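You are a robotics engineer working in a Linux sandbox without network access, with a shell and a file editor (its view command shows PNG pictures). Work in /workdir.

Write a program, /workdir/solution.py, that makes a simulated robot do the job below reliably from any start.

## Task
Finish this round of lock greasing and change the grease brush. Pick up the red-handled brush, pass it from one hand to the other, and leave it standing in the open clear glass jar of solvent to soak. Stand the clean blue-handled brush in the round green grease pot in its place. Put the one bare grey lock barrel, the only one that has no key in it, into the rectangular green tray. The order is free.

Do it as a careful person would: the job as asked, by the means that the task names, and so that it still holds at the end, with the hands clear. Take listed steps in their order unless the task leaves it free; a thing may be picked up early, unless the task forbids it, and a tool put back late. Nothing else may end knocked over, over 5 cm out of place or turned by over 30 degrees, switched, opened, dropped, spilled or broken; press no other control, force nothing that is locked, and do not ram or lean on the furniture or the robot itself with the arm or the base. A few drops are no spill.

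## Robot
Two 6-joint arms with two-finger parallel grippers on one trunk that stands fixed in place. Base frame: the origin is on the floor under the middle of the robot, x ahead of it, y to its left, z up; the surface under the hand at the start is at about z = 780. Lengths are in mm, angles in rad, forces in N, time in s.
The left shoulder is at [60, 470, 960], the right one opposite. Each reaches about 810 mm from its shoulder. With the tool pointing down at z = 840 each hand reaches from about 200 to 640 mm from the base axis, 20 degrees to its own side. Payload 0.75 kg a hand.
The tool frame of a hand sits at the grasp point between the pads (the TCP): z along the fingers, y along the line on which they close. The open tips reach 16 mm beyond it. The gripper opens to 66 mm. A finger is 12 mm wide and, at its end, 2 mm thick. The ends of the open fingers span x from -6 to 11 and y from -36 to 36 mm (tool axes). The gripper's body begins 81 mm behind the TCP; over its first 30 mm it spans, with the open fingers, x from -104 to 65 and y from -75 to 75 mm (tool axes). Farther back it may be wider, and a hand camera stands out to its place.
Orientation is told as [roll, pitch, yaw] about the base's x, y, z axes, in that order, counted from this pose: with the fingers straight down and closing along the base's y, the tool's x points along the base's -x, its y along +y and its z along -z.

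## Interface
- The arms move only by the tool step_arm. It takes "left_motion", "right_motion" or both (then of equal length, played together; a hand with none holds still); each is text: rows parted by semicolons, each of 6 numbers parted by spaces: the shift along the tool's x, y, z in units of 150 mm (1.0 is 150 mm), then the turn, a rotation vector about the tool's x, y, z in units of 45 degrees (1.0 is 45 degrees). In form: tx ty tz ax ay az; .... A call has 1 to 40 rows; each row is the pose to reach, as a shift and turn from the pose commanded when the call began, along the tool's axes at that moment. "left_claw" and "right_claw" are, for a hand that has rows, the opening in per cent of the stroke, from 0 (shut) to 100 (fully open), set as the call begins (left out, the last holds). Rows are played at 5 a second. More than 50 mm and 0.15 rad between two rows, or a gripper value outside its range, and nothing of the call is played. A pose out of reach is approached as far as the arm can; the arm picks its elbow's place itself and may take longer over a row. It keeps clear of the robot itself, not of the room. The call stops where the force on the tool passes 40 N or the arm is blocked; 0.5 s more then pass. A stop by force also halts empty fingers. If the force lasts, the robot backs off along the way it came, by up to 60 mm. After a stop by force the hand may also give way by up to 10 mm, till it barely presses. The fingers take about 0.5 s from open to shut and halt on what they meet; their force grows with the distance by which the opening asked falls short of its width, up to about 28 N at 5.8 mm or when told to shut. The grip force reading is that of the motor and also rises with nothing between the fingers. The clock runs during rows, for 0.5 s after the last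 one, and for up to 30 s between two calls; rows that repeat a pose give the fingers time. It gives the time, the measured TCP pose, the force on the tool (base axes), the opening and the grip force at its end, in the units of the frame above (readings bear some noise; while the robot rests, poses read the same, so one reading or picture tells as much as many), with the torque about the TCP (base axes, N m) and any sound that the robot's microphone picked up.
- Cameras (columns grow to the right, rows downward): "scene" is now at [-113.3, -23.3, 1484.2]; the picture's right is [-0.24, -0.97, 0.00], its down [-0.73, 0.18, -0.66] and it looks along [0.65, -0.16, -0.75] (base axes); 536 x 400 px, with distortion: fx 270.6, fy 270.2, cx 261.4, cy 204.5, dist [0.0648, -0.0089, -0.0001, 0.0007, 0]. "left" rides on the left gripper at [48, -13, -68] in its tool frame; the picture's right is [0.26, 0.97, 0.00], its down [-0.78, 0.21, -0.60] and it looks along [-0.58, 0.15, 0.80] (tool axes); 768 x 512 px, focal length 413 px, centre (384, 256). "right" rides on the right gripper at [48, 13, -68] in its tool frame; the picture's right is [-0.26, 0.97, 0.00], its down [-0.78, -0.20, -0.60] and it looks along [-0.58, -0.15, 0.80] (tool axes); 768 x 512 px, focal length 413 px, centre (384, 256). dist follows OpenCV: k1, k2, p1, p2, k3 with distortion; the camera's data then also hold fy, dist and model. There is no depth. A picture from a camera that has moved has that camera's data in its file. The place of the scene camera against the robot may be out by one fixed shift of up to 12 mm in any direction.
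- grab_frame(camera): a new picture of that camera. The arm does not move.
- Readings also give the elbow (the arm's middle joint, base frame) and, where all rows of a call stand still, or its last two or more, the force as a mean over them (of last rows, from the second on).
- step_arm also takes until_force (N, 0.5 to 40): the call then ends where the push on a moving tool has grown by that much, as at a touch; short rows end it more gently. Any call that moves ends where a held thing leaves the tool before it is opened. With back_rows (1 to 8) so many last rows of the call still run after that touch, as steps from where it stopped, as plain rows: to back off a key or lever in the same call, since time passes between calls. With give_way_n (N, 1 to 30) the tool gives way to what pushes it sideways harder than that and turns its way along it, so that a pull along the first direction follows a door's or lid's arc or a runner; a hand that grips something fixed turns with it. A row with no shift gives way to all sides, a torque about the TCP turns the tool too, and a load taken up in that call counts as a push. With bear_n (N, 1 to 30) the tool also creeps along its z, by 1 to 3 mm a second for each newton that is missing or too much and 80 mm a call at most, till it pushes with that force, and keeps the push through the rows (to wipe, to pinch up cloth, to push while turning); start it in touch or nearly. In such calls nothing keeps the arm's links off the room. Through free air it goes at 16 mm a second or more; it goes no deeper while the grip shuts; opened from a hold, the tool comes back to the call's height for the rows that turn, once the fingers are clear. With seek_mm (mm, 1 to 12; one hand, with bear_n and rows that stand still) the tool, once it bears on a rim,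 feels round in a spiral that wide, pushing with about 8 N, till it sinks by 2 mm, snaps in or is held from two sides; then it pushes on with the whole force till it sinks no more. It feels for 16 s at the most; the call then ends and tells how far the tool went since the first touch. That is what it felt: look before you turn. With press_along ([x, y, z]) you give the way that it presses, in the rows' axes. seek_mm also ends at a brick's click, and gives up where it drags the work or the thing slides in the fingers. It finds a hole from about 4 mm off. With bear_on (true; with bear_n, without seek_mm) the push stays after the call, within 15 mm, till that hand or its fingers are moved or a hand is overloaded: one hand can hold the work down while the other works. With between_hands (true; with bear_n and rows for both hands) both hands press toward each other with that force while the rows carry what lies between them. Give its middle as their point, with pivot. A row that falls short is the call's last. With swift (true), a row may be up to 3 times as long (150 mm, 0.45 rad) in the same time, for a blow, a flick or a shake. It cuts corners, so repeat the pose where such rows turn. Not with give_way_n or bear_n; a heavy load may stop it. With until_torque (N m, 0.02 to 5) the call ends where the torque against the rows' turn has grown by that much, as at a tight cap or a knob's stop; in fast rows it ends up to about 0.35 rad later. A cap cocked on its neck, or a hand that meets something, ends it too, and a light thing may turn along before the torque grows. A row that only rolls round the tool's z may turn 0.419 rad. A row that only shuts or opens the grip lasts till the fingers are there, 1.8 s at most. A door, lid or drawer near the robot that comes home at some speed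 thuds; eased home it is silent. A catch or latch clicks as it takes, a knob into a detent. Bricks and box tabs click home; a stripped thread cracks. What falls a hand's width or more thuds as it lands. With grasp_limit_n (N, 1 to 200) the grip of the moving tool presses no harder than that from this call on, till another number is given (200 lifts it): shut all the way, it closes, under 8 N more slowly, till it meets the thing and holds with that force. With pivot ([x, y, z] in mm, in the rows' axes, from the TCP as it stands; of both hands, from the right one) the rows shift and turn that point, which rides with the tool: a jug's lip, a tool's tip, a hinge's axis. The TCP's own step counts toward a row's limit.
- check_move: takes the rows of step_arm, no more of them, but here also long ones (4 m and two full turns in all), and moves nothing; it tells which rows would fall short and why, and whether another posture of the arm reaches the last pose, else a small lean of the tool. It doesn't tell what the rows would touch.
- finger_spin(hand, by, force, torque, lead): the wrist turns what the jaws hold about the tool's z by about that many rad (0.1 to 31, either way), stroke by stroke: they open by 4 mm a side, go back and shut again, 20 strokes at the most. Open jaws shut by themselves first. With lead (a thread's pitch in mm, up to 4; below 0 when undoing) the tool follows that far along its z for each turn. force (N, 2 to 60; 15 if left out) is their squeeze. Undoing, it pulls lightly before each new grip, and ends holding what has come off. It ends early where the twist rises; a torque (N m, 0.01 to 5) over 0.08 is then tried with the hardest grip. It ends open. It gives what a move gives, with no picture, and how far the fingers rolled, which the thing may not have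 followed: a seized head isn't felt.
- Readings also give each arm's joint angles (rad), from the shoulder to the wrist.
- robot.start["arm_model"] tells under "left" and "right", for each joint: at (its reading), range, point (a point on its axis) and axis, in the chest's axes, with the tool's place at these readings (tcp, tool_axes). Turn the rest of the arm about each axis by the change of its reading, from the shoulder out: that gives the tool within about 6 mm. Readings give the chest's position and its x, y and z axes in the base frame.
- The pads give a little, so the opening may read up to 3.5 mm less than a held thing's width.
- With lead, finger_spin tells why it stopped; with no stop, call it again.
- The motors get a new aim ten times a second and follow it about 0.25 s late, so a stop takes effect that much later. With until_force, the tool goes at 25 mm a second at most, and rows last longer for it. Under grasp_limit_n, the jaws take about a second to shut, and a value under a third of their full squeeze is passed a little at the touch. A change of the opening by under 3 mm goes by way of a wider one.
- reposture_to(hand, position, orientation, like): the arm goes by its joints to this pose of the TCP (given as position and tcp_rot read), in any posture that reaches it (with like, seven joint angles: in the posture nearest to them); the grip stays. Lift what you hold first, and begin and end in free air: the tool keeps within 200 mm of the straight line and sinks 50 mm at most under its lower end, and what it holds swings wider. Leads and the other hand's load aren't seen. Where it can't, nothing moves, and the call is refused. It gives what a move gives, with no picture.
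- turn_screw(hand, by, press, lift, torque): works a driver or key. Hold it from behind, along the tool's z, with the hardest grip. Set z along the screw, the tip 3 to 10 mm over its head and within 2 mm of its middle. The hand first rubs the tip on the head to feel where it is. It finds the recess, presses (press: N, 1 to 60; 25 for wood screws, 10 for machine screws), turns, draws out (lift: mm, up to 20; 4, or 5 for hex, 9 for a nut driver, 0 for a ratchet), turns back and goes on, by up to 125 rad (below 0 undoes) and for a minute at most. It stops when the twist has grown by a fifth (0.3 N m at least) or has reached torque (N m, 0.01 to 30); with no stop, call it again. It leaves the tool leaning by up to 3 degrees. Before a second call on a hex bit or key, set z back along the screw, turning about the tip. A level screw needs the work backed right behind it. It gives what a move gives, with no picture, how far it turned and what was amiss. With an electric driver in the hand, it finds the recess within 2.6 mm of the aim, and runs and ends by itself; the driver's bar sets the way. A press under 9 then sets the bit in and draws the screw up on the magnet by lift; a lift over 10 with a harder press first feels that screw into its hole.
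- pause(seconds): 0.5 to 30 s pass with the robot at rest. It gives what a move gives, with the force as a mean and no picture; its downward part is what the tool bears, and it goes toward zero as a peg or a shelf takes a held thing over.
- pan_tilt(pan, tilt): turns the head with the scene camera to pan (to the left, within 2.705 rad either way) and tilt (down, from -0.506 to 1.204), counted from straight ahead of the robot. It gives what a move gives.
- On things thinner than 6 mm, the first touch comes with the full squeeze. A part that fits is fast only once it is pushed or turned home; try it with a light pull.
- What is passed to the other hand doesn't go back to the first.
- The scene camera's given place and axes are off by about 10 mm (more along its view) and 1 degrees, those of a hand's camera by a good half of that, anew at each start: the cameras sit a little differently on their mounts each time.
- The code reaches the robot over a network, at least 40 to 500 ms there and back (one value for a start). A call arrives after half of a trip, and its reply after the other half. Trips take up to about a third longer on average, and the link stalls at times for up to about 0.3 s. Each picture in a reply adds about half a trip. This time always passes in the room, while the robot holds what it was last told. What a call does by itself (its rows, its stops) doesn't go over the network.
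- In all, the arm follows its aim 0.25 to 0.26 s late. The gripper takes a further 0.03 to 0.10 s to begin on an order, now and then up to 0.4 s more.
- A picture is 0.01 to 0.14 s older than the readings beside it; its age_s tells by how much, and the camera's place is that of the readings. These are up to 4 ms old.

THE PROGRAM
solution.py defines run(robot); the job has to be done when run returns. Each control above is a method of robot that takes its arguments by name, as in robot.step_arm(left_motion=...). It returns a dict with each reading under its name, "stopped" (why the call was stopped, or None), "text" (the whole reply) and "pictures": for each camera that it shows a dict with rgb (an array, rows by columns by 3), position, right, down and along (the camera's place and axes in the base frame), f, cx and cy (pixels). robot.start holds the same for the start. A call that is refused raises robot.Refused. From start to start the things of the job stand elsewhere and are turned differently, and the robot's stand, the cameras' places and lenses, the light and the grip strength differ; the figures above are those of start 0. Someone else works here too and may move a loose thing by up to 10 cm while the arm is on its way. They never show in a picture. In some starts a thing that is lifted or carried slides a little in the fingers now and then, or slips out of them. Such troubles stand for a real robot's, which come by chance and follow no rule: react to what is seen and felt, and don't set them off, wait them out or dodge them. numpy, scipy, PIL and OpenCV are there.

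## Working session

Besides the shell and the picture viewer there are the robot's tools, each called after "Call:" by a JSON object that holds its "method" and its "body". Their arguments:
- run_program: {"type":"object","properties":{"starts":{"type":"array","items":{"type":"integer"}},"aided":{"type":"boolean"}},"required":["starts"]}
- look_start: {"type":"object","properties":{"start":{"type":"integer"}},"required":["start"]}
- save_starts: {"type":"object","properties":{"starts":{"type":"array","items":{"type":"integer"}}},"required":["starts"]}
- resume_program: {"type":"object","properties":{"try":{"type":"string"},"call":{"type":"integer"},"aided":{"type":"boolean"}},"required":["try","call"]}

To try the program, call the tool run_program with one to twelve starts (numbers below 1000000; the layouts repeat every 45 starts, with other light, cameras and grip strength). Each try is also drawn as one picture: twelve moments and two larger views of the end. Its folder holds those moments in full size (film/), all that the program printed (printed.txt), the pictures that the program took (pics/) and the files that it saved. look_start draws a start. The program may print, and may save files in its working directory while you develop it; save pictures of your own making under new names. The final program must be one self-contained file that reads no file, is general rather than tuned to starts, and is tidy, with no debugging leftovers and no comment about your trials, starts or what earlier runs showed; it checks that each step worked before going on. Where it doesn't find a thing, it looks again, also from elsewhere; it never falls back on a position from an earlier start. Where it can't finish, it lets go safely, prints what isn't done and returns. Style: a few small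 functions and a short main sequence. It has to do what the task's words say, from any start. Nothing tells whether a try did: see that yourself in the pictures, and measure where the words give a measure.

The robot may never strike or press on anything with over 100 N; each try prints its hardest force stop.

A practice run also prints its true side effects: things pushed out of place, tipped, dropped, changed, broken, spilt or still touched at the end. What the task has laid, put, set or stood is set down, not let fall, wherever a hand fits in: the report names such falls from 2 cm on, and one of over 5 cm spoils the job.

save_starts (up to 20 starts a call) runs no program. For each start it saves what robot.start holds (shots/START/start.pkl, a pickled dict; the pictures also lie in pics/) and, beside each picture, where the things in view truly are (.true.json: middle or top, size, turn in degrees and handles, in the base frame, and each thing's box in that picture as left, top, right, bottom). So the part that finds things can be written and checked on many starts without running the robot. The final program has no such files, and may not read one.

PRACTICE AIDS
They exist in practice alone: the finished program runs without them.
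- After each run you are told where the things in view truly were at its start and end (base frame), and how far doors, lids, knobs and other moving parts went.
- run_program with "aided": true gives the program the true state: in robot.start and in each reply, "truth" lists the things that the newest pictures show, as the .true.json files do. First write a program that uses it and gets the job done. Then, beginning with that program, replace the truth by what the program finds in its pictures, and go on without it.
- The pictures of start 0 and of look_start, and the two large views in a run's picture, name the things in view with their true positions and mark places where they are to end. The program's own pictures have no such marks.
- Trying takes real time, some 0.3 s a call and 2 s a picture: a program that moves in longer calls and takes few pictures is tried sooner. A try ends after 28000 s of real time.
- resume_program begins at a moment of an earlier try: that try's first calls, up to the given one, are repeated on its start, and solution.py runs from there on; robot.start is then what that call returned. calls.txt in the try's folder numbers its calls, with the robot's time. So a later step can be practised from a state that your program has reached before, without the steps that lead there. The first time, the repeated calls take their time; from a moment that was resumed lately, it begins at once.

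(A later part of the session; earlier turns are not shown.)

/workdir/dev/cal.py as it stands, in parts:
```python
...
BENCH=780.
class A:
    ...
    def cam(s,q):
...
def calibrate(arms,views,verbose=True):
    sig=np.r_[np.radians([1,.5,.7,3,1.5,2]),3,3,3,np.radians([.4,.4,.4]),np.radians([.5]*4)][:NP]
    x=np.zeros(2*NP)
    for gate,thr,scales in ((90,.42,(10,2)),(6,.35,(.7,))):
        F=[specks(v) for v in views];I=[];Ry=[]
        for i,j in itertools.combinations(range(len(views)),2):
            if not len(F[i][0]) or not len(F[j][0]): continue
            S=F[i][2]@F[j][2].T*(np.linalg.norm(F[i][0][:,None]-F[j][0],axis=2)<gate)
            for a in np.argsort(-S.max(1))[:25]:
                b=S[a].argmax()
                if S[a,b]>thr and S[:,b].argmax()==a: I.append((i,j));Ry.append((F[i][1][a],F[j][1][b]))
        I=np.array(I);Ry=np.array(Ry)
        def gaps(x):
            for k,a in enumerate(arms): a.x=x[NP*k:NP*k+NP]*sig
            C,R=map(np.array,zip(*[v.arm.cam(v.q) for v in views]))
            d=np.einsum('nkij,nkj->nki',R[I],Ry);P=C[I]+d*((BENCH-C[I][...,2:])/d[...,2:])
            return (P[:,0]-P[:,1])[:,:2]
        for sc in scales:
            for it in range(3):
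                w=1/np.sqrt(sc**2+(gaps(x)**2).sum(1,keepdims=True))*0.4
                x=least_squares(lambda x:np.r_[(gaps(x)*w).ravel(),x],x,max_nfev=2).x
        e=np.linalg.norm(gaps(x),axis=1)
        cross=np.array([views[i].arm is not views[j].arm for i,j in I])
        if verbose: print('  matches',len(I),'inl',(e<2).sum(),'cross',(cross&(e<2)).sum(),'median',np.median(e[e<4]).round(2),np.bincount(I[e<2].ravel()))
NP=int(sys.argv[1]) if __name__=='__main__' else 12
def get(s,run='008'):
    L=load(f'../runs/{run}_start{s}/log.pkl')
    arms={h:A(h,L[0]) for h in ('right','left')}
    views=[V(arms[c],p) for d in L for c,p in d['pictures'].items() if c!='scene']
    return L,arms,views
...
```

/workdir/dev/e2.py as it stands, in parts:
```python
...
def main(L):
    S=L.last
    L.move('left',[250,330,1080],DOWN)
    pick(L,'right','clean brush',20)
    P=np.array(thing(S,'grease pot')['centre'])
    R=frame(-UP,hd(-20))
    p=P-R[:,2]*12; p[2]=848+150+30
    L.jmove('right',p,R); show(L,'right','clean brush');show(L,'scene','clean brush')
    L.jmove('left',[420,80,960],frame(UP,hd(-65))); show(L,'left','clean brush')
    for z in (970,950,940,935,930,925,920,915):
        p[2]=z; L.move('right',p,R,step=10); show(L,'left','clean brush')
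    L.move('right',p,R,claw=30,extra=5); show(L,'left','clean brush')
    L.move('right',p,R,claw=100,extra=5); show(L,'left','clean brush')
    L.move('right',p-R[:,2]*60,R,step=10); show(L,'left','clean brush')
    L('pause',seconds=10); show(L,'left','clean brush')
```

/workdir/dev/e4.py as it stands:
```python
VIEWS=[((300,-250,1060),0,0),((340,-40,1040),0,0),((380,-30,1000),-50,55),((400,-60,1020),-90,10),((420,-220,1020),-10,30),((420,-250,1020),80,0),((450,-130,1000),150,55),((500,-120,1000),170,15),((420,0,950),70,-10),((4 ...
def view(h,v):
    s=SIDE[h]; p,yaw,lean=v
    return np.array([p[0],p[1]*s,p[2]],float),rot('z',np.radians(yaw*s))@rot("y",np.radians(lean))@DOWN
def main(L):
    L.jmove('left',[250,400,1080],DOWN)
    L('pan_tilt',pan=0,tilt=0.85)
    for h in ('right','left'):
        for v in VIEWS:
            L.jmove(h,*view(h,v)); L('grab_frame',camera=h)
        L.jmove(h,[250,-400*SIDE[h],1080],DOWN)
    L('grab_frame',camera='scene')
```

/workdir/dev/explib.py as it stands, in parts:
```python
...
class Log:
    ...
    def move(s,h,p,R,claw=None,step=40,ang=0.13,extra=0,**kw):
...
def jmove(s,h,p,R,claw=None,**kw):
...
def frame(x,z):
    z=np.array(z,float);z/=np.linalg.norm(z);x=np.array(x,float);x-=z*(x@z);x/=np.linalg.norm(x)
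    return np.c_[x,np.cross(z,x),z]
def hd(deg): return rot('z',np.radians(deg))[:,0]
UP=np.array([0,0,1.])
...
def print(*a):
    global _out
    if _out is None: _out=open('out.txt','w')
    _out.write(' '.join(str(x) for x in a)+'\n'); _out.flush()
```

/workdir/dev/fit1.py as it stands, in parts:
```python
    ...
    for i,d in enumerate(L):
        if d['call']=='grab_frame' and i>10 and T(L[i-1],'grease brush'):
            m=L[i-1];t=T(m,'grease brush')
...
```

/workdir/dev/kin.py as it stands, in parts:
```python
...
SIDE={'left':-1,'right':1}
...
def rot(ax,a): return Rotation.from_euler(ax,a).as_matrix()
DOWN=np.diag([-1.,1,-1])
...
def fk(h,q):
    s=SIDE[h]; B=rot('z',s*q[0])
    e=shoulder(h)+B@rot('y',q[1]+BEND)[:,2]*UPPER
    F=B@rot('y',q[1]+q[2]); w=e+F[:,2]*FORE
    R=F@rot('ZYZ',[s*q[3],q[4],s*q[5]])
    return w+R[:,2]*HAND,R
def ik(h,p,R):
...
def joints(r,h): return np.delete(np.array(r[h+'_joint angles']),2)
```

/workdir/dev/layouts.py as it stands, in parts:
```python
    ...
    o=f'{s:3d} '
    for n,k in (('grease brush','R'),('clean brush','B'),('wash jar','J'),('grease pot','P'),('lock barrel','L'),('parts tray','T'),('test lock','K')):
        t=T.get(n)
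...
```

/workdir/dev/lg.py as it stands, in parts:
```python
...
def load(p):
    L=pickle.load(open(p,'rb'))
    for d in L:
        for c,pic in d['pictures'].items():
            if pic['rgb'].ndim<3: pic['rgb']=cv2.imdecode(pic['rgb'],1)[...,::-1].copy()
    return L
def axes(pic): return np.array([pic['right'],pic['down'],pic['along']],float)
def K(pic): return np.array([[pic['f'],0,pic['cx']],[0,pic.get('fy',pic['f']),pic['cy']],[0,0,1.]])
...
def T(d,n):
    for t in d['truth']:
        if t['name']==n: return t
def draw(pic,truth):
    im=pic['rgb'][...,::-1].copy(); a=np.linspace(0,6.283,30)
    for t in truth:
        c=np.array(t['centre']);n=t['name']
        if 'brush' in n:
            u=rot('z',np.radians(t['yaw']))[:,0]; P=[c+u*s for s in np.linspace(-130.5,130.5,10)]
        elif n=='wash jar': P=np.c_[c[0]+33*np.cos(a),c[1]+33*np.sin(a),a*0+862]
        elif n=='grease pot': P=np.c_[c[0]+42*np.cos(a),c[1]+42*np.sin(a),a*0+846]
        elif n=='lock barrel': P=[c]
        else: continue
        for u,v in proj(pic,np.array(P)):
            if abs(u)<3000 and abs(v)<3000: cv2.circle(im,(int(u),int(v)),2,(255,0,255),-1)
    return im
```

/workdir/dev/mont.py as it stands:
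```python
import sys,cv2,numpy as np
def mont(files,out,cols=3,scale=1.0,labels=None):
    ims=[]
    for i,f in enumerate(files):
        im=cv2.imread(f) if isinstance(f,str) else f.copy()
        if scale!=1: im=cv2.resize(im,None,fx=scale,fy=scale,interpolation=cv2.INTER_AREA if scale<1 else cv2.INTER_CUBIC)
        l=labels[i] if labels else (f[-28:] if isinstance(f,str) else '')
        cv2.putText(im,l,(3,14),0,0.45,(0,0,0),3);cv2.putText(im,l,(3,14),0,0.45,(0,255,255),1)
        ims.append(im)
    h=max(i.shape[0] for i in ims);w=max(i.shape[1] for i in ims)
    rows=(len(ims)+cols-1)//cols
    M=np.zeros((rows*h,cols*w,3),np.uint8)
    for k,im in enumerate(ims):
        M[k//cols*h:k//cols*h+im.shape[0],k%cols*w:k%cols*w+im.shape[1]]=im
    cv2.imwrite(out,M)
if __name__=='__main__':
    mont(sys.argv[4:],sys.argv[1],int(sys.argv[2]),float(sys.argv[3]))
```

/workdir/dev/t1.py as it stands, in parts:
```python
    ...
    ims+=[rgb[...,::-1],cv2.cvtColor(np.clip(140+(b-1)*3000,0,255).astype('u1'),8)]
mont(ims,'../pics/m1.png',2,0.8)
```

```bash
cd /workdir/dev; cat > t4.py <<'E'
from cal import *
def wb(rgb):
    g=rgb.sum(2);lo,hi=np.percentile(g,[75,95]);return rgb.astype('f4')/np.median(rgb[(g>=lo)&(g<=hi)],0).astype('f4')
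rows=[]
for s in (0,5,36,39,48):
    L,arms,views=get(s)
    calibrate(list(arms.values()),views,False)
    def patch(name,z,w,h,k,dx=0):
        t=T(L[0],name);c=np.array(t['centre']);c[2]=z;Rz=rot('z',np.radians(t['yaw']))
        def sc(v):
            p,R=v.arm.cam(v.q);d=(c-p)@R;u=K(v.pic)@d;u=u[:2]/u[2]
            return np.linalg.norm((c-p)[:2])+(1e4 if not(200<u[0]<570 and 60<u[1]<200) or d[2]<0 else 0)
        v=min(views,key=sc);p,R=v.arm.cam(v.q)
        H=K(v.pic)@R.T@np.c_[Rz[:,0]/k,Rz[:,1]/k,c-Rz@[w/2,h/2,0]-p]
        return cv2.warpPerspective(wb(v.pic['rgb']),H,(int(w*k),int(h*k)),flags=cv2.INTER_LINEAR|cv2.WARP_INVERSE_MAP)
    ims=[np.vstack([patch('grease brush',784,280,40,2.5),patch('clean brush',784,280,40,2.5)]),patch('wash jar',862,100,100,2),patch('grease pot',846,100,100,2),patch('lock barrel',786,50,50,4),patch('parts tray',815,160,125,1.6)]
    rows.append(np.hstack(ims))
    hsv=lambda p:cv2.cvtColor(np.float32(p).reshape(1,1,3),cv2.COLOR_RGB2HSV)[0,0]*[1,100,100]
    b=ims[0];o=[]
    for k,(a,c) in enumerate(((0,1),(2,0))):
        im=b[k*100:k*100+100];d=im[...,a]-im[...,c];m=d>np.percentile(d,96)/2;xs=np.nonzero(m.sum(0)>3)[0]
        o+=[hsv(np.median(im[m],0)),(xs[[0,-1]]/2.5-140),m.sum(0)[[50,150,250,350,450,520]]/2.5]
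    j=ims[1];d=j[...,0]-j[...,2];m=d>np.percentile(d,96);ys,xs=np.nonzero(m)
    print(s,*o,'\n   rim',hsv(np.median(j[m],0)),np.percentile(np.hypot(xs-100,ys-100)/2,[10,50,90]),'pot',hsv(ims[2][100,22]),hsv(ims[2][22,100]),hsv(ims[2][178,100]),'barrel',hsv(np.median(ims[3][85:115,60:140],(0,1))),'tray',hsv(ims[4][100,128]),hsv(ims[4][30,128]))
cv2.imwrite('../pics/m1.png',np.clip(np.vstack(rows)[...,::-1]*215,0,255))
E
python3 t4.py
```

```text
0 [354.7  71.2  99.5] [-128.8   83.6] [4.8 6.  6.4 7.2 7.6 7.6] [225.1  59.8  78.2] [-129.2   82. ] [4.8 6.  6.4 7.2 8.  7.6] 
   rim [50.4 52.6 81. ] [26.9 31.  34.1] pot [48.7 77.4 38.3] [244.8   1.6  30.9] [29.4 55.4 17.2] barrel [217.   20.   74.3] tray [151.5  33.9  56.6] [149.2  54.9  47.7]
5 [354.5  68.4 100.5] [-127.6   84.8] [4.4 5.2 6.  6.8 7.6 7.6] [223.8  65.1  77.9] [-77.2  86.4] [0.  0.  6.  6.4 7.2 6.8] 
   rim [50.1 47.2 83.3] [22.9 32.2 38.1] pot [93.2 29.2 67.6] [86.  37.2 49. ] [90.9 47.8 38.9] barrel [0. 0. 0.] tray [0. 0. 0.] [0. 0. 0.]
36 [354.7  72.6  99.8] [ 0.  84.4] [0.  0.  0.  1.6 7.6 7.6] [224.7  63.   81.8] [-129.2   83.6] [4.  5.2 6.  6.8 7.6 7.2] 
   rim [52.9 52.6 76.7] [22.4 28.4 34.5] pot [26.1 51.6 20.6] [57.4 39.6 35.5] [35.3  9.7 21.7] barrel [208.1  12.5  76.1] tray [153.   34.6  68.5] [0. 0. 0.]
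39 [354.6  75.1 106.3] [-125.6   88.8] [4.4 5.2 6.  6.8 7.6 7.6] [224.4  59.4  80.2] [-135.2   76.4] [4.4 0.  0.  7.2 7.2 7.2] 
   rim [50.1 44.3 82.7] [21.3 34.5 41.3] pot [43.4 61.2 30.2] [32.8 59.  16.3] [87.5 29.3 47.8] barrel [0. 0. 0.] tray [153.   38.3  54.5] [152.1  36.5  55.9]
48 [353.9  67.1 102.7] [-108.    86.8] [0.  6.4 7.2 7.6 8.8 8. ] [223.8  62.8  82.5] [-134.    76.8] [4.8 5.6 6.8 7.2 7.2 6.8] 
   rim [50.2 44.6 89.9] [28.  30.1 33.2] pot [234.6   1.1 105. ] [75.6 54.  43.8] [0. 0. 0.] barrel [215.9  15.5  69.2] tray [152.1  38.7  64.3] [149.4  54.4  33.9][ WARN:0@14.236] global loadsave.cpp:1063 imwrite_ Unsupported depth image for selected encoder is fallbacked to CV_8U.
```

View /workdir/pics/m1.png

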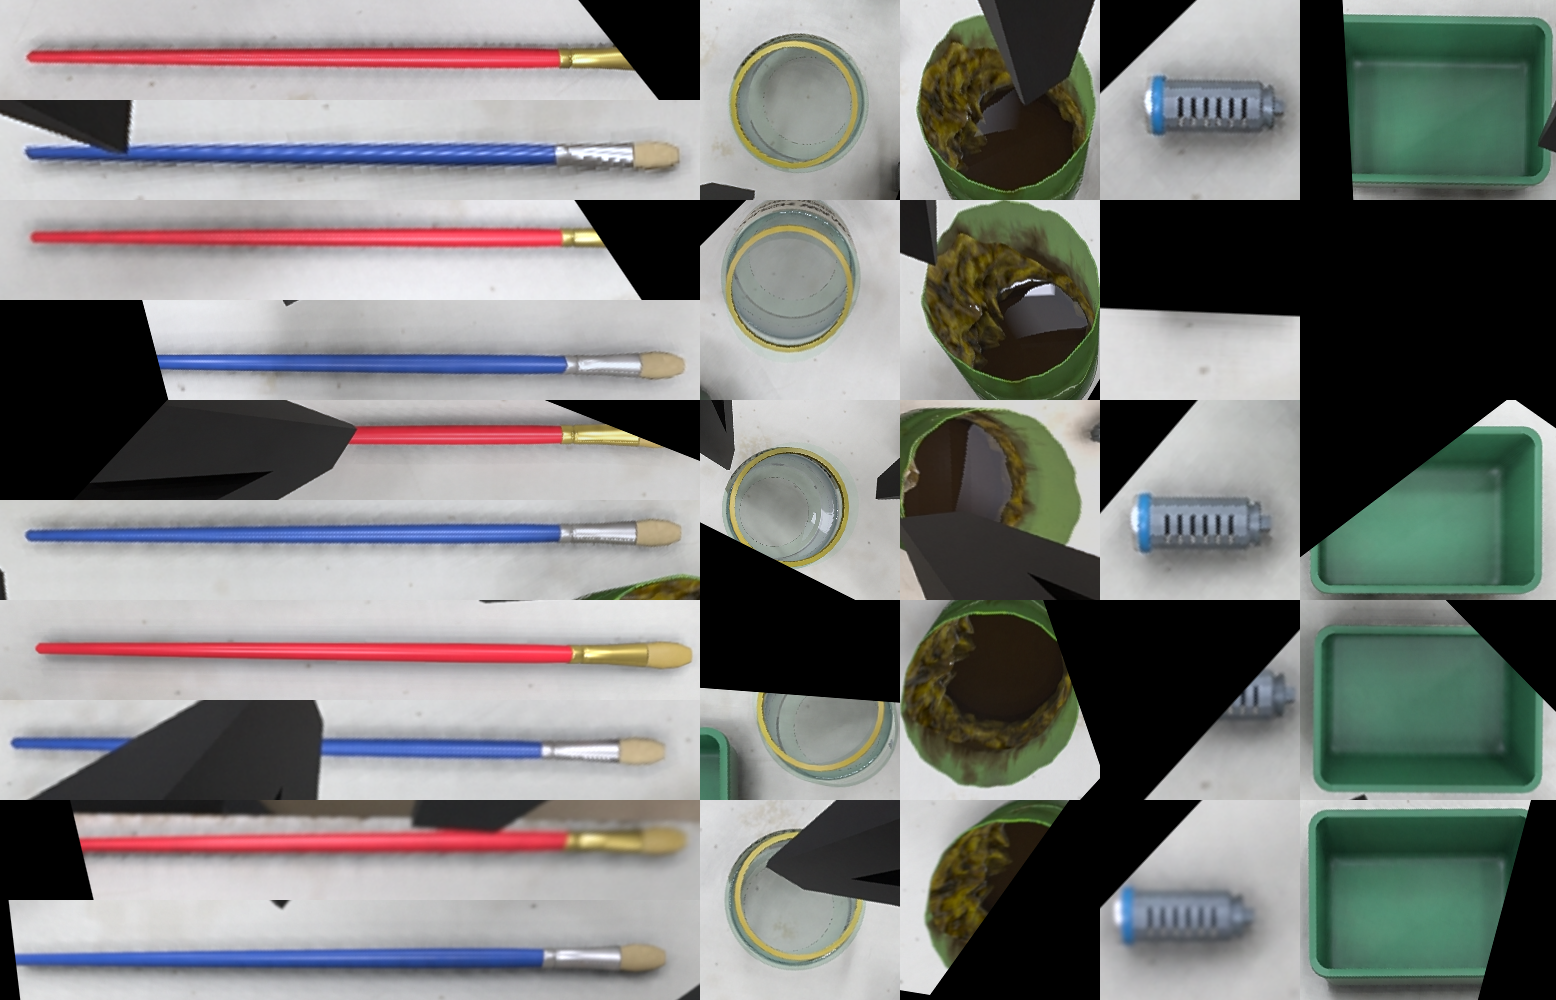

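```bash
cd /workdir/dev; sed -i 's/^        if verbose: print/        calibrate.last=(I[e<3],Ry[e<3])\n        if verbose: print/' cal.py; cat > t5.py <<'E'
from cal import *
for s in (0,39,48,36):
    L,arms,views=get(s)
    calibrate(list(arms.values()),views,False)
    I,Ry=calibrate.last
    k=0;dirs=[]
    for d in L:
        for c,p in d['pictures'].items():
            if c!='scene':
                v=views[k];k+=1
                v.dir=np.tanh((ik(c,*d['cmd'][c])[0]-v.q+[0,.012,0,0,0,0])/0.003) if d['cmd'] else np.zeros(6)
                e=1e-4;v.g=np.array([(fk(c,v.q+np.eye(6)[j]*e)[0][2]-fk(c,v.q)[0][2])/e for j in range(6)])
                v.g[5]=(fk(c,v.q+np.eye(6)[5]*e)[1][2,0]-fk(c,v.q)[1][2,0])/e*100
    sig=np.r_[np.radians([1,.5,.7,3,1.5,2]),3,3,3,np.radians([.4,.4,.4])]
    def cams(x,mode):
        C=[];Rs=[]
        for n,v in enumerate(views):
            k=v.arm.h=='left';a=v.arm;y=x[k*12:k*12+12]*sig;z=x[24+6*k:30+6*k]
            dq=y[:6]+(z*v.dir*.005 if mode=='dir' else z*np.tanh(v.g/15)*.005 if mode=='gsign' else z*v.g/300*.01 if mode=='glin' else 0)
            p,R=fk(a.h,v.q+dq);c=p+R@(a.mp+y[6:9]);R=R@Rotation.from_rotvec(y[9:12]).as_matrix()@a.mR
            if mode=='base': c=c+z[:3]*5
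            if mode=='focal': R=R*[1,1,1+z[0]*.01]
            if mode=='free': z=x[24+6*n:30+6*n];c=c+z[:3];R=Rotation.from_rotvec(z[3:]*.004).as_matrix()@R
            C.append(c);Rs.append(R)
        return np.array(C),np.array(Rs)
    def gaps(x,mode):
        C,R=cams(x,mode);d=np.einsum('nkij,nkj->nki',R[I],Ry);P=C[I]+d*((BENCH-C[I][...,2:])/d[...,2:])
        return (P[:,0]-P[:,1])[:,:2]
    for mode in ('none','base','focal','dir','gsign','glin','free'):
        x=np.r_[arms['right'].x/sig,arms['left'].x/sig,np.zeros(6*len(views) if mode=='free' else 12)]
        x=least_squares(lambda x:np.r_[gaps(x,mode).ravel()*.5,x],x,max_nfev=4).x
        print(s,mode,np.median(np.linalg.norm(gaps(x,mode),axis=1)).round(2),x[[0,12]],x[24:36])
    print([ (t['name'],t['centre']) for t in L[0]['truth'][:3]],[ (t['name'],t['centre']) for t in L[-1]['truth'][:3]])
E
python3 t5.py
```

```text
0 none 0.92 [ 1.5 -0.2] [0. 0. 0. 0. 0. 0. 0. 0. 0. 0. 0. 0.]
0 base 0.64 [ 1.2 -0.1] [-0.4  0.3 -0.1  0.  -0.   0.   0.4 -0.3  0.3  0.   0.   0. ]
0 focal 0.92 [ 1.5 -0.2] [0.4 0.  0.  0.  0.  0.  0.2 0.  0.  0.  0.  0. ]
0 dir 0.81 [ 1.5 -0.2] [ 0.   0.   0.1  0.1  0.2 -0.3 -0.1  0.1  0.1 -0.2  0.1  0. ]
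0 gsign 0.89 [ 1.5 -0.2] [ 0.  -0.4  0.2 -0.   0.1  0.1 -0.   0.3 -0.2  0.1 -0.   0.6]
0 glin 0.83 [ 1.5 -0.2] [ 0.   0.1 -0.1  0.   0.3  0.1  0.   0.2 -0.3  1.1  1.  -0.1]
0 free 0.52 [ 1.7 -0. ] [-0.6  0.3 -0.5 -0.2 -0.1 -0.   0.5 -0.3 -0.   0.3 -0.2  0. ]
[('grease brush', [341.0, -83.0, 784.0]), ('wash jar', [495.0, 148.0, 821.0]), ('clean brush', [432.0, -348.0, 784.0])] [('grease brush', [341.0, -83.0, 784.0]), ('wash jar', [495.0, 148.0, 821.0]), ('clean brush', [432.0, -348.0, 784.0])]
39 none 1.0 [-1.1  0.8] [0. 0. 0. 0. 0. 0. 0. 0. 0. 0. 0. 0.]
39 base 0.86 [-0.8  0.6] [ 0.4 -0.2  0.9  0.  -0.   0.  -0.4  0.2  0.   0.   0.   0. ]
39 focal 1.0 [-1.1  0.8] [-0.1  0.   0.   0.   0.   0.   0.3  0.   0.   0.   0.   0. ]
39 dir 0.86 [-1.1  0.8] [ 0.   0.1  0.  -0.  -0.2  0.2 -0.   0.   0.   0.1 -0.  -0.1]
39 gsign 0.89 [-1.1  0.8] [-0.  -0.1  0.1  0.3 -0.1  0.3  0.  -0.5  0.3  0.  -0.1 -0.1]
39 glin 0.77 [-1.2  0.9] [ 0.  -0.4  0.   0.6  0.2  0.8 -0.   0.  -0.1  0.2 -0.3 -0.3]
39 free 0.57 [-1.   0.8] [-0.1  0.  -0.1 -0.1 -0.1  0.1 -0.2  0.2 -0.5  0.1  0.4  0. ]
[('grease brush', [368.0, -140.0, 784.0]), ('wash jar', [585.0, 108.0, 821.0]), ('clean brush', [434.0, -126.0, 784.0])] [('grease brush', [368.0, -140.0, 784.0]), ('wash jar', [585.0, 108.0, 821.0]), ('clean brush', [434.0, -126.0, 784.0])]
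48 none 0.98 [0.5 0.7] [0. 0. 0. 0. 0. 0. 0. 0. 0. 0. 0. 0.]
48 base 0.73 [0.4 0.5] [ 0.   0.4 -0.  -0.   0.   0.  -0.  -0.4  0.   0.   0.   0. ]
48 focal 0.97 [0.5 0.7] [0.3 0.  0.  0.  0.  0.  0.1 0.  0.  0.  0.  0. ]
48 dir 0.89 [0.5 0.7] [-0.1  0.   0.1 -0.2  0.1  0.2 -0.   0.  -0.1 -0.   0.   0. ]
48 gsign 0.94 [0.5 0.7] [-0.  -0.4  0.2  0.  -0.1  0.5  0.   0.1 -0.1 -0.  -0.1  0.1]
48 glin 0.87 [0.4 0.6] [-0.   0.4 -1.1  0.7  1.   0.2 -0.   0.2 -0.3  0.4  0.4 -0.2]
48 free 0.57 [0.7 0.8] [-0.5  0.2 -0.3 -0.3 -0.2  0.2  0.1 -0.3  0.2  0.1 -0.1 -0. ]
[('grease brush', [273.0, -102.0, 784.0]), ('wash jar', [435.0, 165.0, 821.0]), ('clean brush', [436.0, -198.0, 784.0])] [('grease brush', [273.0, -102.0, 784.0]), ('wash jar', [435.0, 165.0, 821.0]), ('clean brush', [436.0, -198.0, 784.0])]
36 none 1.0 [1.1 0.8] [0. 0. 0. 0. 0. 0. 0. 0. 0. 0. 0. 0.]
36 base 0.82 [0.9 0.7] [-0.1  0.3  0.2 -0.  -0.   0.   0.1 -0.3  0.4  0.   0.   0. ]
36 focal 0.99 [1.1 0.8] [0.1 0.  0.  0.  0.  0.  0.5 0.  0.  0.  0.  0. ]
36 dir 0.96 [1.1 0.8] [ 0.   0.1  0.1 -0.2  0.   0.1 -0.   0.   0.  -0.2  0.1  0. ]
36 gsign 0.93 [1.1 0.8] [ 0.  -0.2  0.   0.1  0.1 -0.1 -0.  -0.1 -0.1  0.3  0.   0.5]
36 glin 0.91 [1.1 0.8] [-0.   0.1 -0.   0.5  0.5 -0.4  0.   0.1 -0.4  0.9  0.9 -0.1]
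36 free 0.56 [1.2 1. ] [-1.1 -0.1  0.4 -0.2 -0.3  0.1  0.2 -0.3 -0.4  0.8 -0.  -0.2]
[('grease brush', [389.0, -106.0, 784.0]), ('wash jar', [385.0, 159.0, 821.0]), ('clean brush', [480.0, -141.0, 784.0])] [('grease brush', [389.0, -106.0, 784.0]), ('wash jar', [385.0, 159.0, 821.0]), ('clean brush', [480.0, -141.0, 784.0])]
```

```bash
cd /workdir/dev; python3 -c "
from lg import *
L=load('../runs/004_start0/log.pkl')
print([l for l in L[17]['text'].split('\n') if not l.startswith(('left_','right_','chest'))])
for s in (0,2):
  L=load(f'../runs/007_start{s}/log.pkl')
  print({l.split(':')[0] for d in L for l in d['text'].split('\n')})
  print([(d['time_s'],d['right_width']) for d in L[:60] if 'time_s' in d])
L=load('../runs/008_start5/log.pkl')
d=pickle.load(open('../shots/38/start.pkl','rb'))
mont([L[-1]['pictures']['scene']['rgb'][...,::-1],d['pictures']['scene']['rgb'][...,::-1]],'../pics/m1.png',2,1.4)
"
```

```text
['time_s: 24.0', 'right hand out of reach, approached as far as the arm can: row 16 (row 16: the arm is stretched; short by 7.0 mm and 0.052 rad)', "right joints allow a turn about the tool's z of: [1.745, -4.189]", 'head pan, tilt: [-0.002, 0.85]']
{'left_tcp_rot', 'chest axes', 'right_torque', 'left_torque', 'right_tcp_rot', "left joints allow a turn about the tool's z of", 'left_mean force', 'time_s', 'left_position', 'right hand out of reach, approached as far as the arm can', 'right_width', 'right_grasp_force', 'left_grasp_force', 'head pan, tilt', 'taken', 'right_elbow', 'left_width', 'right_ft_force', 'right_joint angles', "right joints allow a turn about the tool's z of", 'right_mean force', 'chest position', 'left_elbow', 'right_position', 'stopped in row 14 (right hand)', 'left_ft_force', 'left_joint angles'}
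[(0.0, 65.7), (2.5, 65.7), (4.0, 65.7), (7.4, 33.0), (8.8, 33.0), (12.4, 33.0), (13.7, 33.0), (15.2, 5.7), (17.3, 5.7), (19.6, 5.6), (25.0, 5.4), (29.0, 4.6), (34.3, 4.6), (39.1, 4.6), (40.3, 4.6), (45.5, 4.6), (49.0, 4.6), (54.1, 4.6), (57.8, 4.6), (63.2, 4.6), (65.0, 4.6), (70.3, 4.6), (72.1, 4.6), (76.8, 4.6), (82.0, 4.6), (84.0, 4.6), (88.7, 4.6), (94.0, 4.6), (95.6, 4.6), (99.3, 4.6), (104.6, 4.6), (106.6, 4.6), (110.4, 4.6), (115.6, 4.6), (118.0, 4.6), (122.8, 4.6), (128.1, 4.6), (132.9, 4.6), (136.3, 4.6), (141.4, 4.6)]
{'left_tcp_rot', 'chest axes', 'right_torque', 'left_torque', 'right_tcp_rot', "left joints allow a turn about the tool's z of", 'left_mean force', 'time_s', 'left_position', 'right hand out of reach, approached as far as the arm can', 'stopped in row 16 (right hand)', 'right_width', 'right_grasp_force', 'left_grasp_force', 'head pan, tilt', 'taken', 'right_elbow', 'left_width', 'right_ft_force', 'right_joint angles', "right joints allow a turn about the tool's z of", 'right_mean force', 'chest position', 'left_elbow', 'right_position', 'left_ft_force', 'left_joint angles'}
[(0.0, 65.9), (2.8, 65.9), (4.2, 65.9), (8.4, 33.1), (9.7, 33.1), (13.8, 33.3), (14.9, 33.1), (16.5, 6.0), (18.5, 6.0), (20.6, 6.0), (25.0, 6.0), (30.3, 6.0), (35.1, 6.0), (36.3, 6.0), (41.4, 6.0), (44.8, 6.0), (49.8, 6.0), (53.3, 6.0), (58.6, 6.0), (60.4, 6.0), (65.5, 6.0), (67.3, 6.0), (71.8, 6.0), (77.0, 6.0), (79.0, 6.0), (83.6, 6.0), (88.9, 6.0), (90.5, 6.0), (94.0, 6.0), (99.3, 6.0), (101.0, 6.0), (104.9, 6.0), (110.1, 6.0), (112.0, 6.0), (116.7, 6.0), (121.9, 6.0), (126.8, 6.0), (130.2, 6.0), (135.2, 6.0), (138.7, 6.0)]
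```

View /workdir/pics/m1.png

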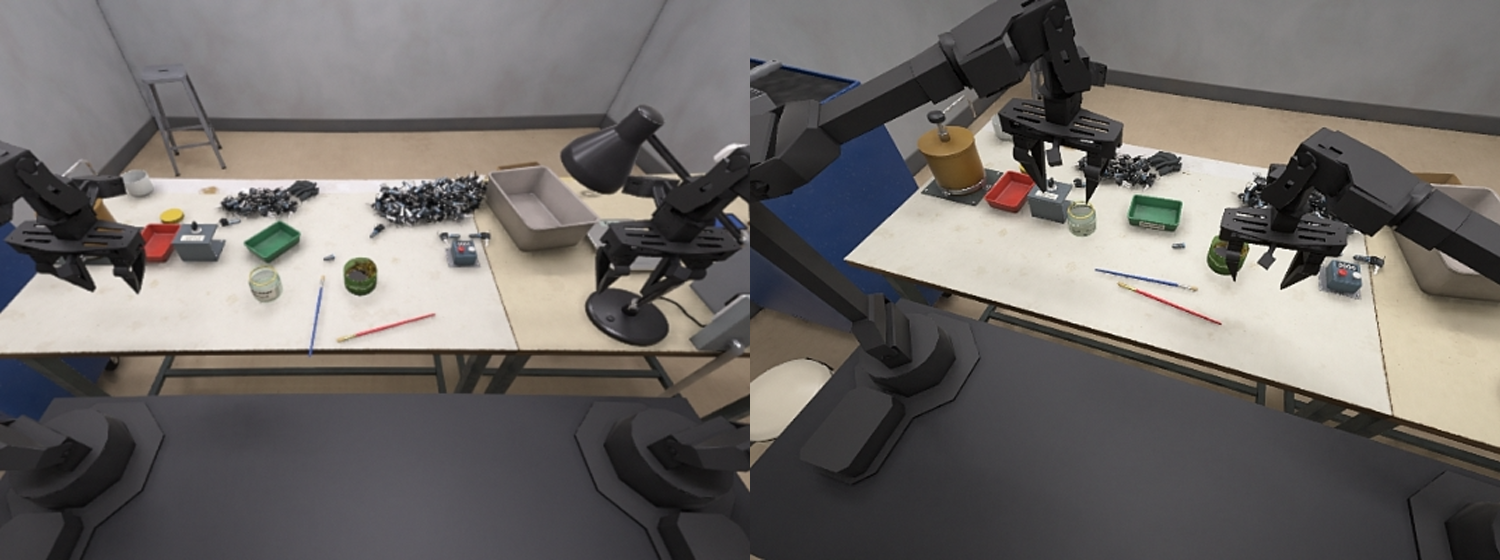

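```bash
cd /workdir/dev; python3 -c "
from lg import *
L=load('../runs/008_start5/log.pkl');a=L[-1]['pictures']['scene']
b=pickle.load(open('../shots/0/start.pkl','rb'))['pictures']['scene']
def ray(p,u): 
    n=cv2.undistortPoints(np.array([[u]],float),K(p),p['dist'])[0,0]; return axes(p).T@np.r_[n,1]
ra,rb=ray(a,(428,114)),ray(b,(442,82));ca=a['position']-[50,250,0];cb=b['position']
t=np.linalg.lstsq(np.c_[ra,-rb],cb-ca,rcond=None)[0];print(ca+ra*t[0],cb+rb*t[1])
L=load(f'../runs/007_start0/log.pkl')
print([l for d in L for l in d['text'].split('\n') if 'reach' in l])
"
cd ..; cat > dev/e5.py <<'E'
def main(L):
    L.jmove('left',[250,400,1080],DOWN)
    for h in ('right','left'):
        for v in VIEWS:
            L.jmove(h,*view(h,v)); L('grab_frame',camera=h)
        L.jmove(h,[250,-400*SIDE[h],1080],DOWN)
    L.jmove('left',[420,60,1130],rot('z',-1.3)@rot('y',0.1)@DOWN)
    for x in (-UP,hd(0)):
        L.jmove('right',[400,0,920],frame(x,hd(90)),claw=100); L('grab_frame',camera='left')
        L.move('right',*L.cmd['right'],claw=20,extra=3); L('grab_frame',camera='left')
VIEWS=[((340,-220,1060),0,0),((360,-40,1040),0,0),((470,-70,1010),-55,50),((470,-90,1020),-90,10),((470,-220,1020),80,0),((490,-130,1010),150,50)]
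E
cat dev/kin.py dev/explib.py dev/e4.py dev/e5.py > solution.py; python3 -c "
from solution import *
import builtins
P=builtins.print
for v in VIEWS: P([q.round(2) for q in ik('right',*view('right',v))[:1]])
P(ik('left',np.array([420,60,1130]),rot('z',-1.3)@rot('y',0.1)@DOWN))
for x in (-UP,hd(0)): P(ik('right',np.array([400,0,920]),frame(x,hd(90))))"
```

```text
[ 596.07625062 -787.06528588 1068.27540108] [ 602.09298006 -787.5973395  1079.92839146]
['right hand out of reach, approached as far as the arm can: row 6 (row 6: joint 5 at its end (1 is at the shoulder); short by 2.0 mm and 0.052 rad)', 'right hand out of reach, approached as far as the arm can: row 11 (row 11: the arm is stretched; short by 3.0 mm and 0.087 rad)']
[array([0.73, 0.05, 1.51, 0.  , 1.58, 0.73])]
[array([0.96, 0.69, 0.59, 0.  , 1.86, 0.96])]
[array([0.5 , 0.89, 0.56, 0.88, 1.73, 1.6 ])]
[array([0.7 , 0.73, 0.59, 0.13, 1.71, 2.3 ])]
[array([ 0.55,  0.44,  1.09,  0.  ,  1.61, -0.85])]
[array([ 0.95,  0.58,  1.12, -0.88,  1.41, -1.53])]
[]
[array([ 0.67168472,  0.7088465 ,  1.73018051,  2.11615225,  1.15696506,
       -2.55629794]), array([ 0.67168472,  0.7088465 ,  1.73018051, -1.0254404 , -1.15696506,
        0.58529472])]
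[array([0.67168472, 0.7088465 , 1.73018051, 2.11615225, 1.15696506,
       2.15609104]), array([ 0.67168472,  0.7088465 ,  1.73018051, -1.0254404 , -1.15696506,
       -0.98550161])]
```

```bash
cd /workdir; sed -i 's/\[420,60,1130\]/[380,90,1100]/' dev/e5.py; cat dev/kin.py dev/explib.py dev/e4.py dev/e5.py > solution.py; python3 -c "
from solution import *
import builtins
builtins.print(ik('left',np.array([380,90,1100]),rot('z',-1.3)@rot('y',0.1)@DOWN))"
```

```text
[]
```

Call:
{"method": "run_program", "body": {"starts": [1], "aided": true}}

```text
start 1: the program crashed; ended at 67 s after 31 calls; force stops 0; side effects: none; picture: runs/009_start1/film.png
truly, at the start (base frame, mm): grease brush middle [350.0, -156.0, 784.0], turned 75.0 degrees; wash jar middle [578.0, 232.0, 821.0], turned -61.0 degrees; clean brush middle [453.0, -244.0, 784.0], turned 90.0 degrees; grease pot middle [562.0, -192.0, 814.0], turned 14.0 degrees; lock barrel middle [566.0, -36.0, 786.0], turned 112.0 degrees; parts tray middle [632.0, 96.0, 797.0], turned 177.0 degrees
truly, at the end (base frame, mm): grease brush middle [350.0, -156.0, 784.0], turned 75.0 degrees; wash jar middle [578.0, 232.0, 821.0], turned -61.0 degrees; clean brush middle [453.0, -244.0, 784.0], turned 90.0 degrees; grease pot middle [562.0, -192.0, 814.0], turned 14.0 degrees; lock barrel middle [566.0, -36.0, 786.0], turned 112.0 degrees; parts tray middle [632.0, 96.0, 797.0], turned 177.0 degrees; zero key middle [554.0, -414.0, 830.0], slid to -0.0 (shut 0.0, open 6.0); count key middle [554.0, -443.0, 830.0], slid to -0.0 (shut 0.0, open 6.0); desk lamp middle [415.0, -701.0, 1008.0], turned 145.0 degrees; desk lamp switch middle [335.0, -733.0, 802.0], slid to -0.0 (shut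 0.0, open 2.0)
truly, parts that move: test lock turns from 0 (shut) to 90 (open) degrees: 0 at the start, 0 to 0 on the way, 0 at the end; zero key slides from 0 (shut) to 6 (open) mm: -0 at the start, -0 to -0 on the way, -0 at the end; count key slides from 0 (shut) to 6 (open) mm: -0 at the start, -0 to -0 on the way, -0 at the end; desk lamp switch slides from 0 (shut) to 2 (open) mm: -0 at the start, -0 to -0 on the way, -0 at the end
Traceback (most recent call last):
  File "solution.py", line 59, in run
    try: main(L)
         ~~~~^^^
  File "solution.py", line 121, in main
    L.jmove('left',[380,90,1100],rot('z',-1.3)@rot('y',0.1)@DOWN)
    ~~~~~~~^^^^^^^^^^^^^^^^^^^^^^^^^^^^^^^^^^^^^^^^^^^^^^^^^^^^^^
  File "solution.py", line 63, in jmove
    q0=ik(h,p0,R0)[0]; q1=ik(h,p,R)[0]
                          ~~~~~~~~~^^^
IndexError: list index out of range
```

```bash
cd /workdir/dev; cat > t6.py <<'E'
from cal import *
L,arms,views=get(1,'009')
calibrate(list(arms.values()),views[:-4])
idx=[i for i,d in enumerate(L) if d['pictures']][-4:]
ims=[]
for n,(i,v) in enumerate(zip(idx,views[-4:])):
    p,Rt=fk('right',joints(L[i-1],'right')+arms['right'].x[:6]);c,R=v.arm.cam(v.q);k=2.5
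    a=Rt[:,1] if n<2 else Rt[:,0]
    H=K(v.pic)@R.T@np.c_[a/k,-Rt[:,2]/k,p-130*a+30*Rt[:,2]-c]
    im=cv2.warpPerspective((255*(v.pic['rgb'][...,::-1]/255)**.5).astype('u1'),H,(650,500),flags=cv2.INTER_LINEAR|cv2.WARP_INVERSE_MAP)
    for t in range(-120,121,20): cv2.line(im,(int((t+130)*k),0),(int((t+130)*k),500),(0,0,255),1);cv2.putText(im,str(t),(int((t+130)*k),495),0,.4,(255,0,0))
    for t in range(-160,21,20): cv2.line(im,(0,int((30-t)*k)),(650,int((30-t)*k)),(0,0,255),1);cv2.putText(im,str(t),(0,int((30-t)*k)),0,.4,(255,0,0))
    ims.append(im);print(Rt.T@(c-p))
mont(ims,'../pics/m1.png',2)
E
python3 t6.py
```

```text
  matches 967 inl 945 cross 365 median 0.69 [205 155 169 223 218 162 213 187 149 209]
  matches 992 inl 976 cross 383 median 0.69 [209 165 177 223 221 174 223 192 154 214]
[-242.4  478.3  -24.3]
[-238.1  455.2   -8.2]
[-195.3  662.6  -15. ]
[-207.6  538.7  -29.2]
```

View /workdir/pics/m1.png

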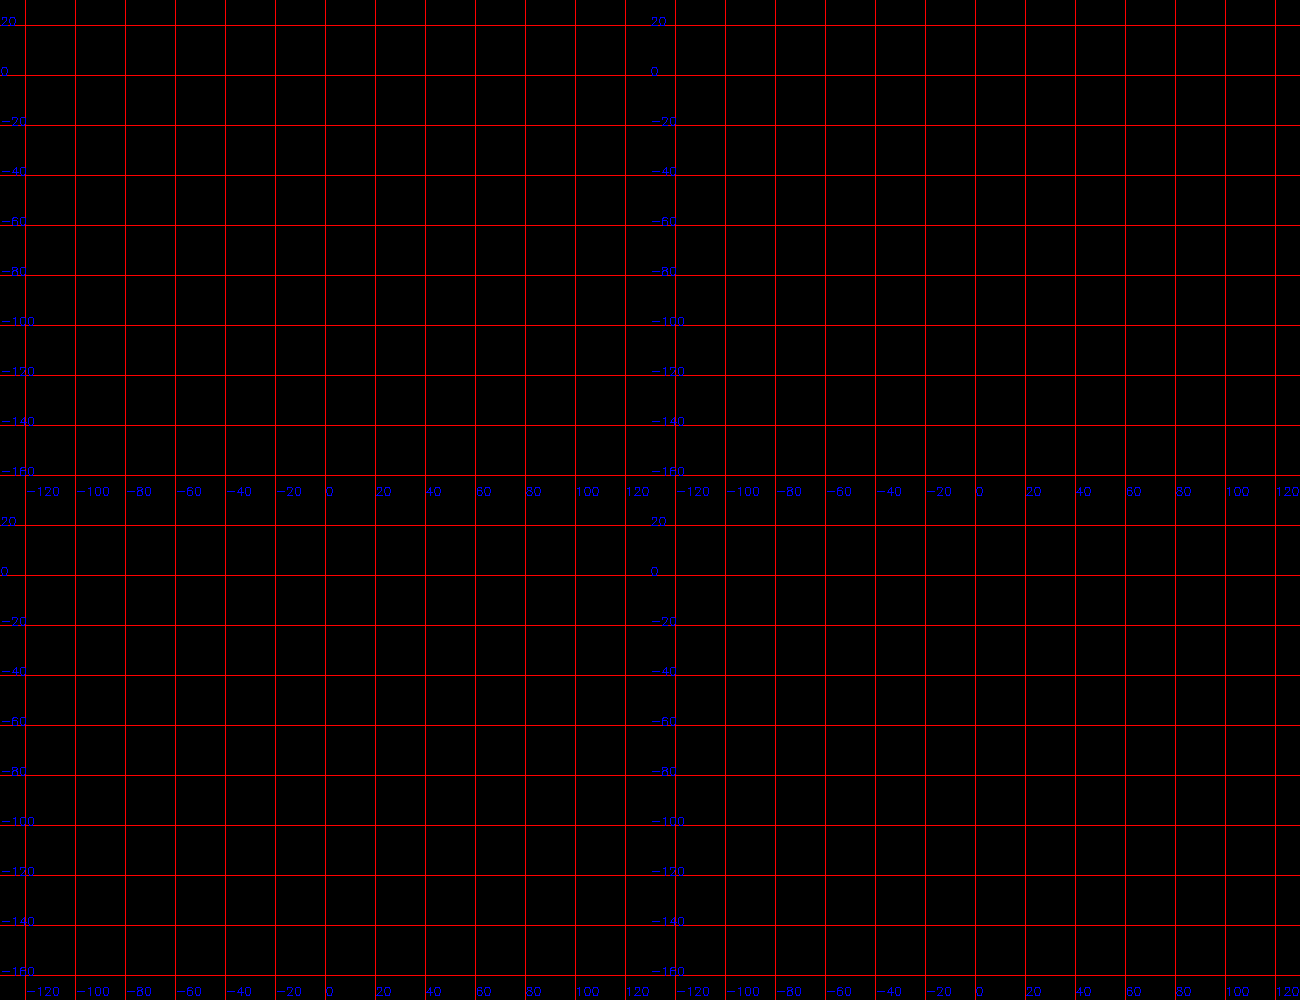

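```bash
cd /workdir; sed -i "s/\[380,90,1100\],rot('z',-1.3)@rot('y',0.1)/[360,100,1100],rot('z',-1.3)@rot('y',0.0)/; s/\[400,0,920\]/[370,50,920]/" dev/e5.py; cat dev/kin.py dev/explib.py dev/e4.py dev/e5.py > solution.py; python3 -c "
from solution import *
import builtins
builtins.print(ik('left',np.array([360,100,1100]),rot('z',-1.3)@DOWN))"; sed -i "s/'009'/'010'/" dev/t6.py
```

```text
[array([ 0.8894981 ,  0.49516146,  0.72147524, -0.        ,  1.92495596,
       -0.4105019 ]), array([ 0.8894981 ,  0.49516146,  0.72147524, -3.14159265, -1.92495596,
        2.73109076])]
```

Call:
{"method": "run_program", "body": {"starts": [1], "aided": true}}

```text
start 1: the program ran to its end; ended at 96 s after 44 calls; force stops 0; side effects: none; picture: runs/010_start1/film.png
truly, at the start (base frame, mm): grease brush middle [350.0, -156.0, 784.0], turned 75.0 degrees; wash jar middle [578.0, 232.0, 821.0], turned -61.0 degrees; clean brush middle [453.0, -244.0, 784.0], turned 90.0 degrees; grease pot middle [562.0, -192.0, 814.0], turned 14.0 degrees; lock barrel middle [566.0, -36.0, 786.0], turned 112.0 degrees; parts tray middle [632.0, 96.0, 797.0], turned 177.0 degrees
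truly, at the end (base frame, mm): grease brush middle [350.0, -156.0, 784.0], turned 75.0 degrees; wash jar middle [578.0, 232.0, 821.0], turned -61.0 degrees; clean brush middle [453.0, -244.0, 784.0], turned 90.0 degrees; grease pot middle [562.0, -192.0, 814.0], turned 14.0 degrees; lock barrel middle [566.0, -36.0, 786.0], turned 112.0 degrees; parts tray middle [632.0, 96.0, 797.0], turned 177.0 degrees; lock set middle [695.0, -186.0, 789.0], turned 150.0 degrees
truly, parts that move: test lock turns from 0 (shut) to 90 (open) degrees: 0 at the start, 0 to 0 on the way, 0 at the end; zero key slides from 0 (shut) to 6 (open) mm: -0 at the start, -0 to -0 on the way, -0 at the end; count key slides from 0 (shut) to 6 (open) mm: -0 at the start, -0 to -0 on the way, -0 at the end; desk lamp switch slides from 0 (shut) to 2 (open) mm: -0 at the start, -0 to -0 on the way, -0 at the end
```

```bash
cd /workdir/dev; python3 t6.py
```

```text
  matches 1986 inl 1921 cross 892 median 0.81 [285 252 219 315 319 208 308 256 249 306 314 223 310 278]
  matches 2022 inl 1919 cross 903 median 0.94 [279 248 228 318 320 207 313 252 253 302 307 222 310 279]
[-260.5   16.6   86.3]
[-260.    16.2   86.2]
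[ -13.2 -259.1   85. ]
[ -15.5 -259.6   84.8]
```

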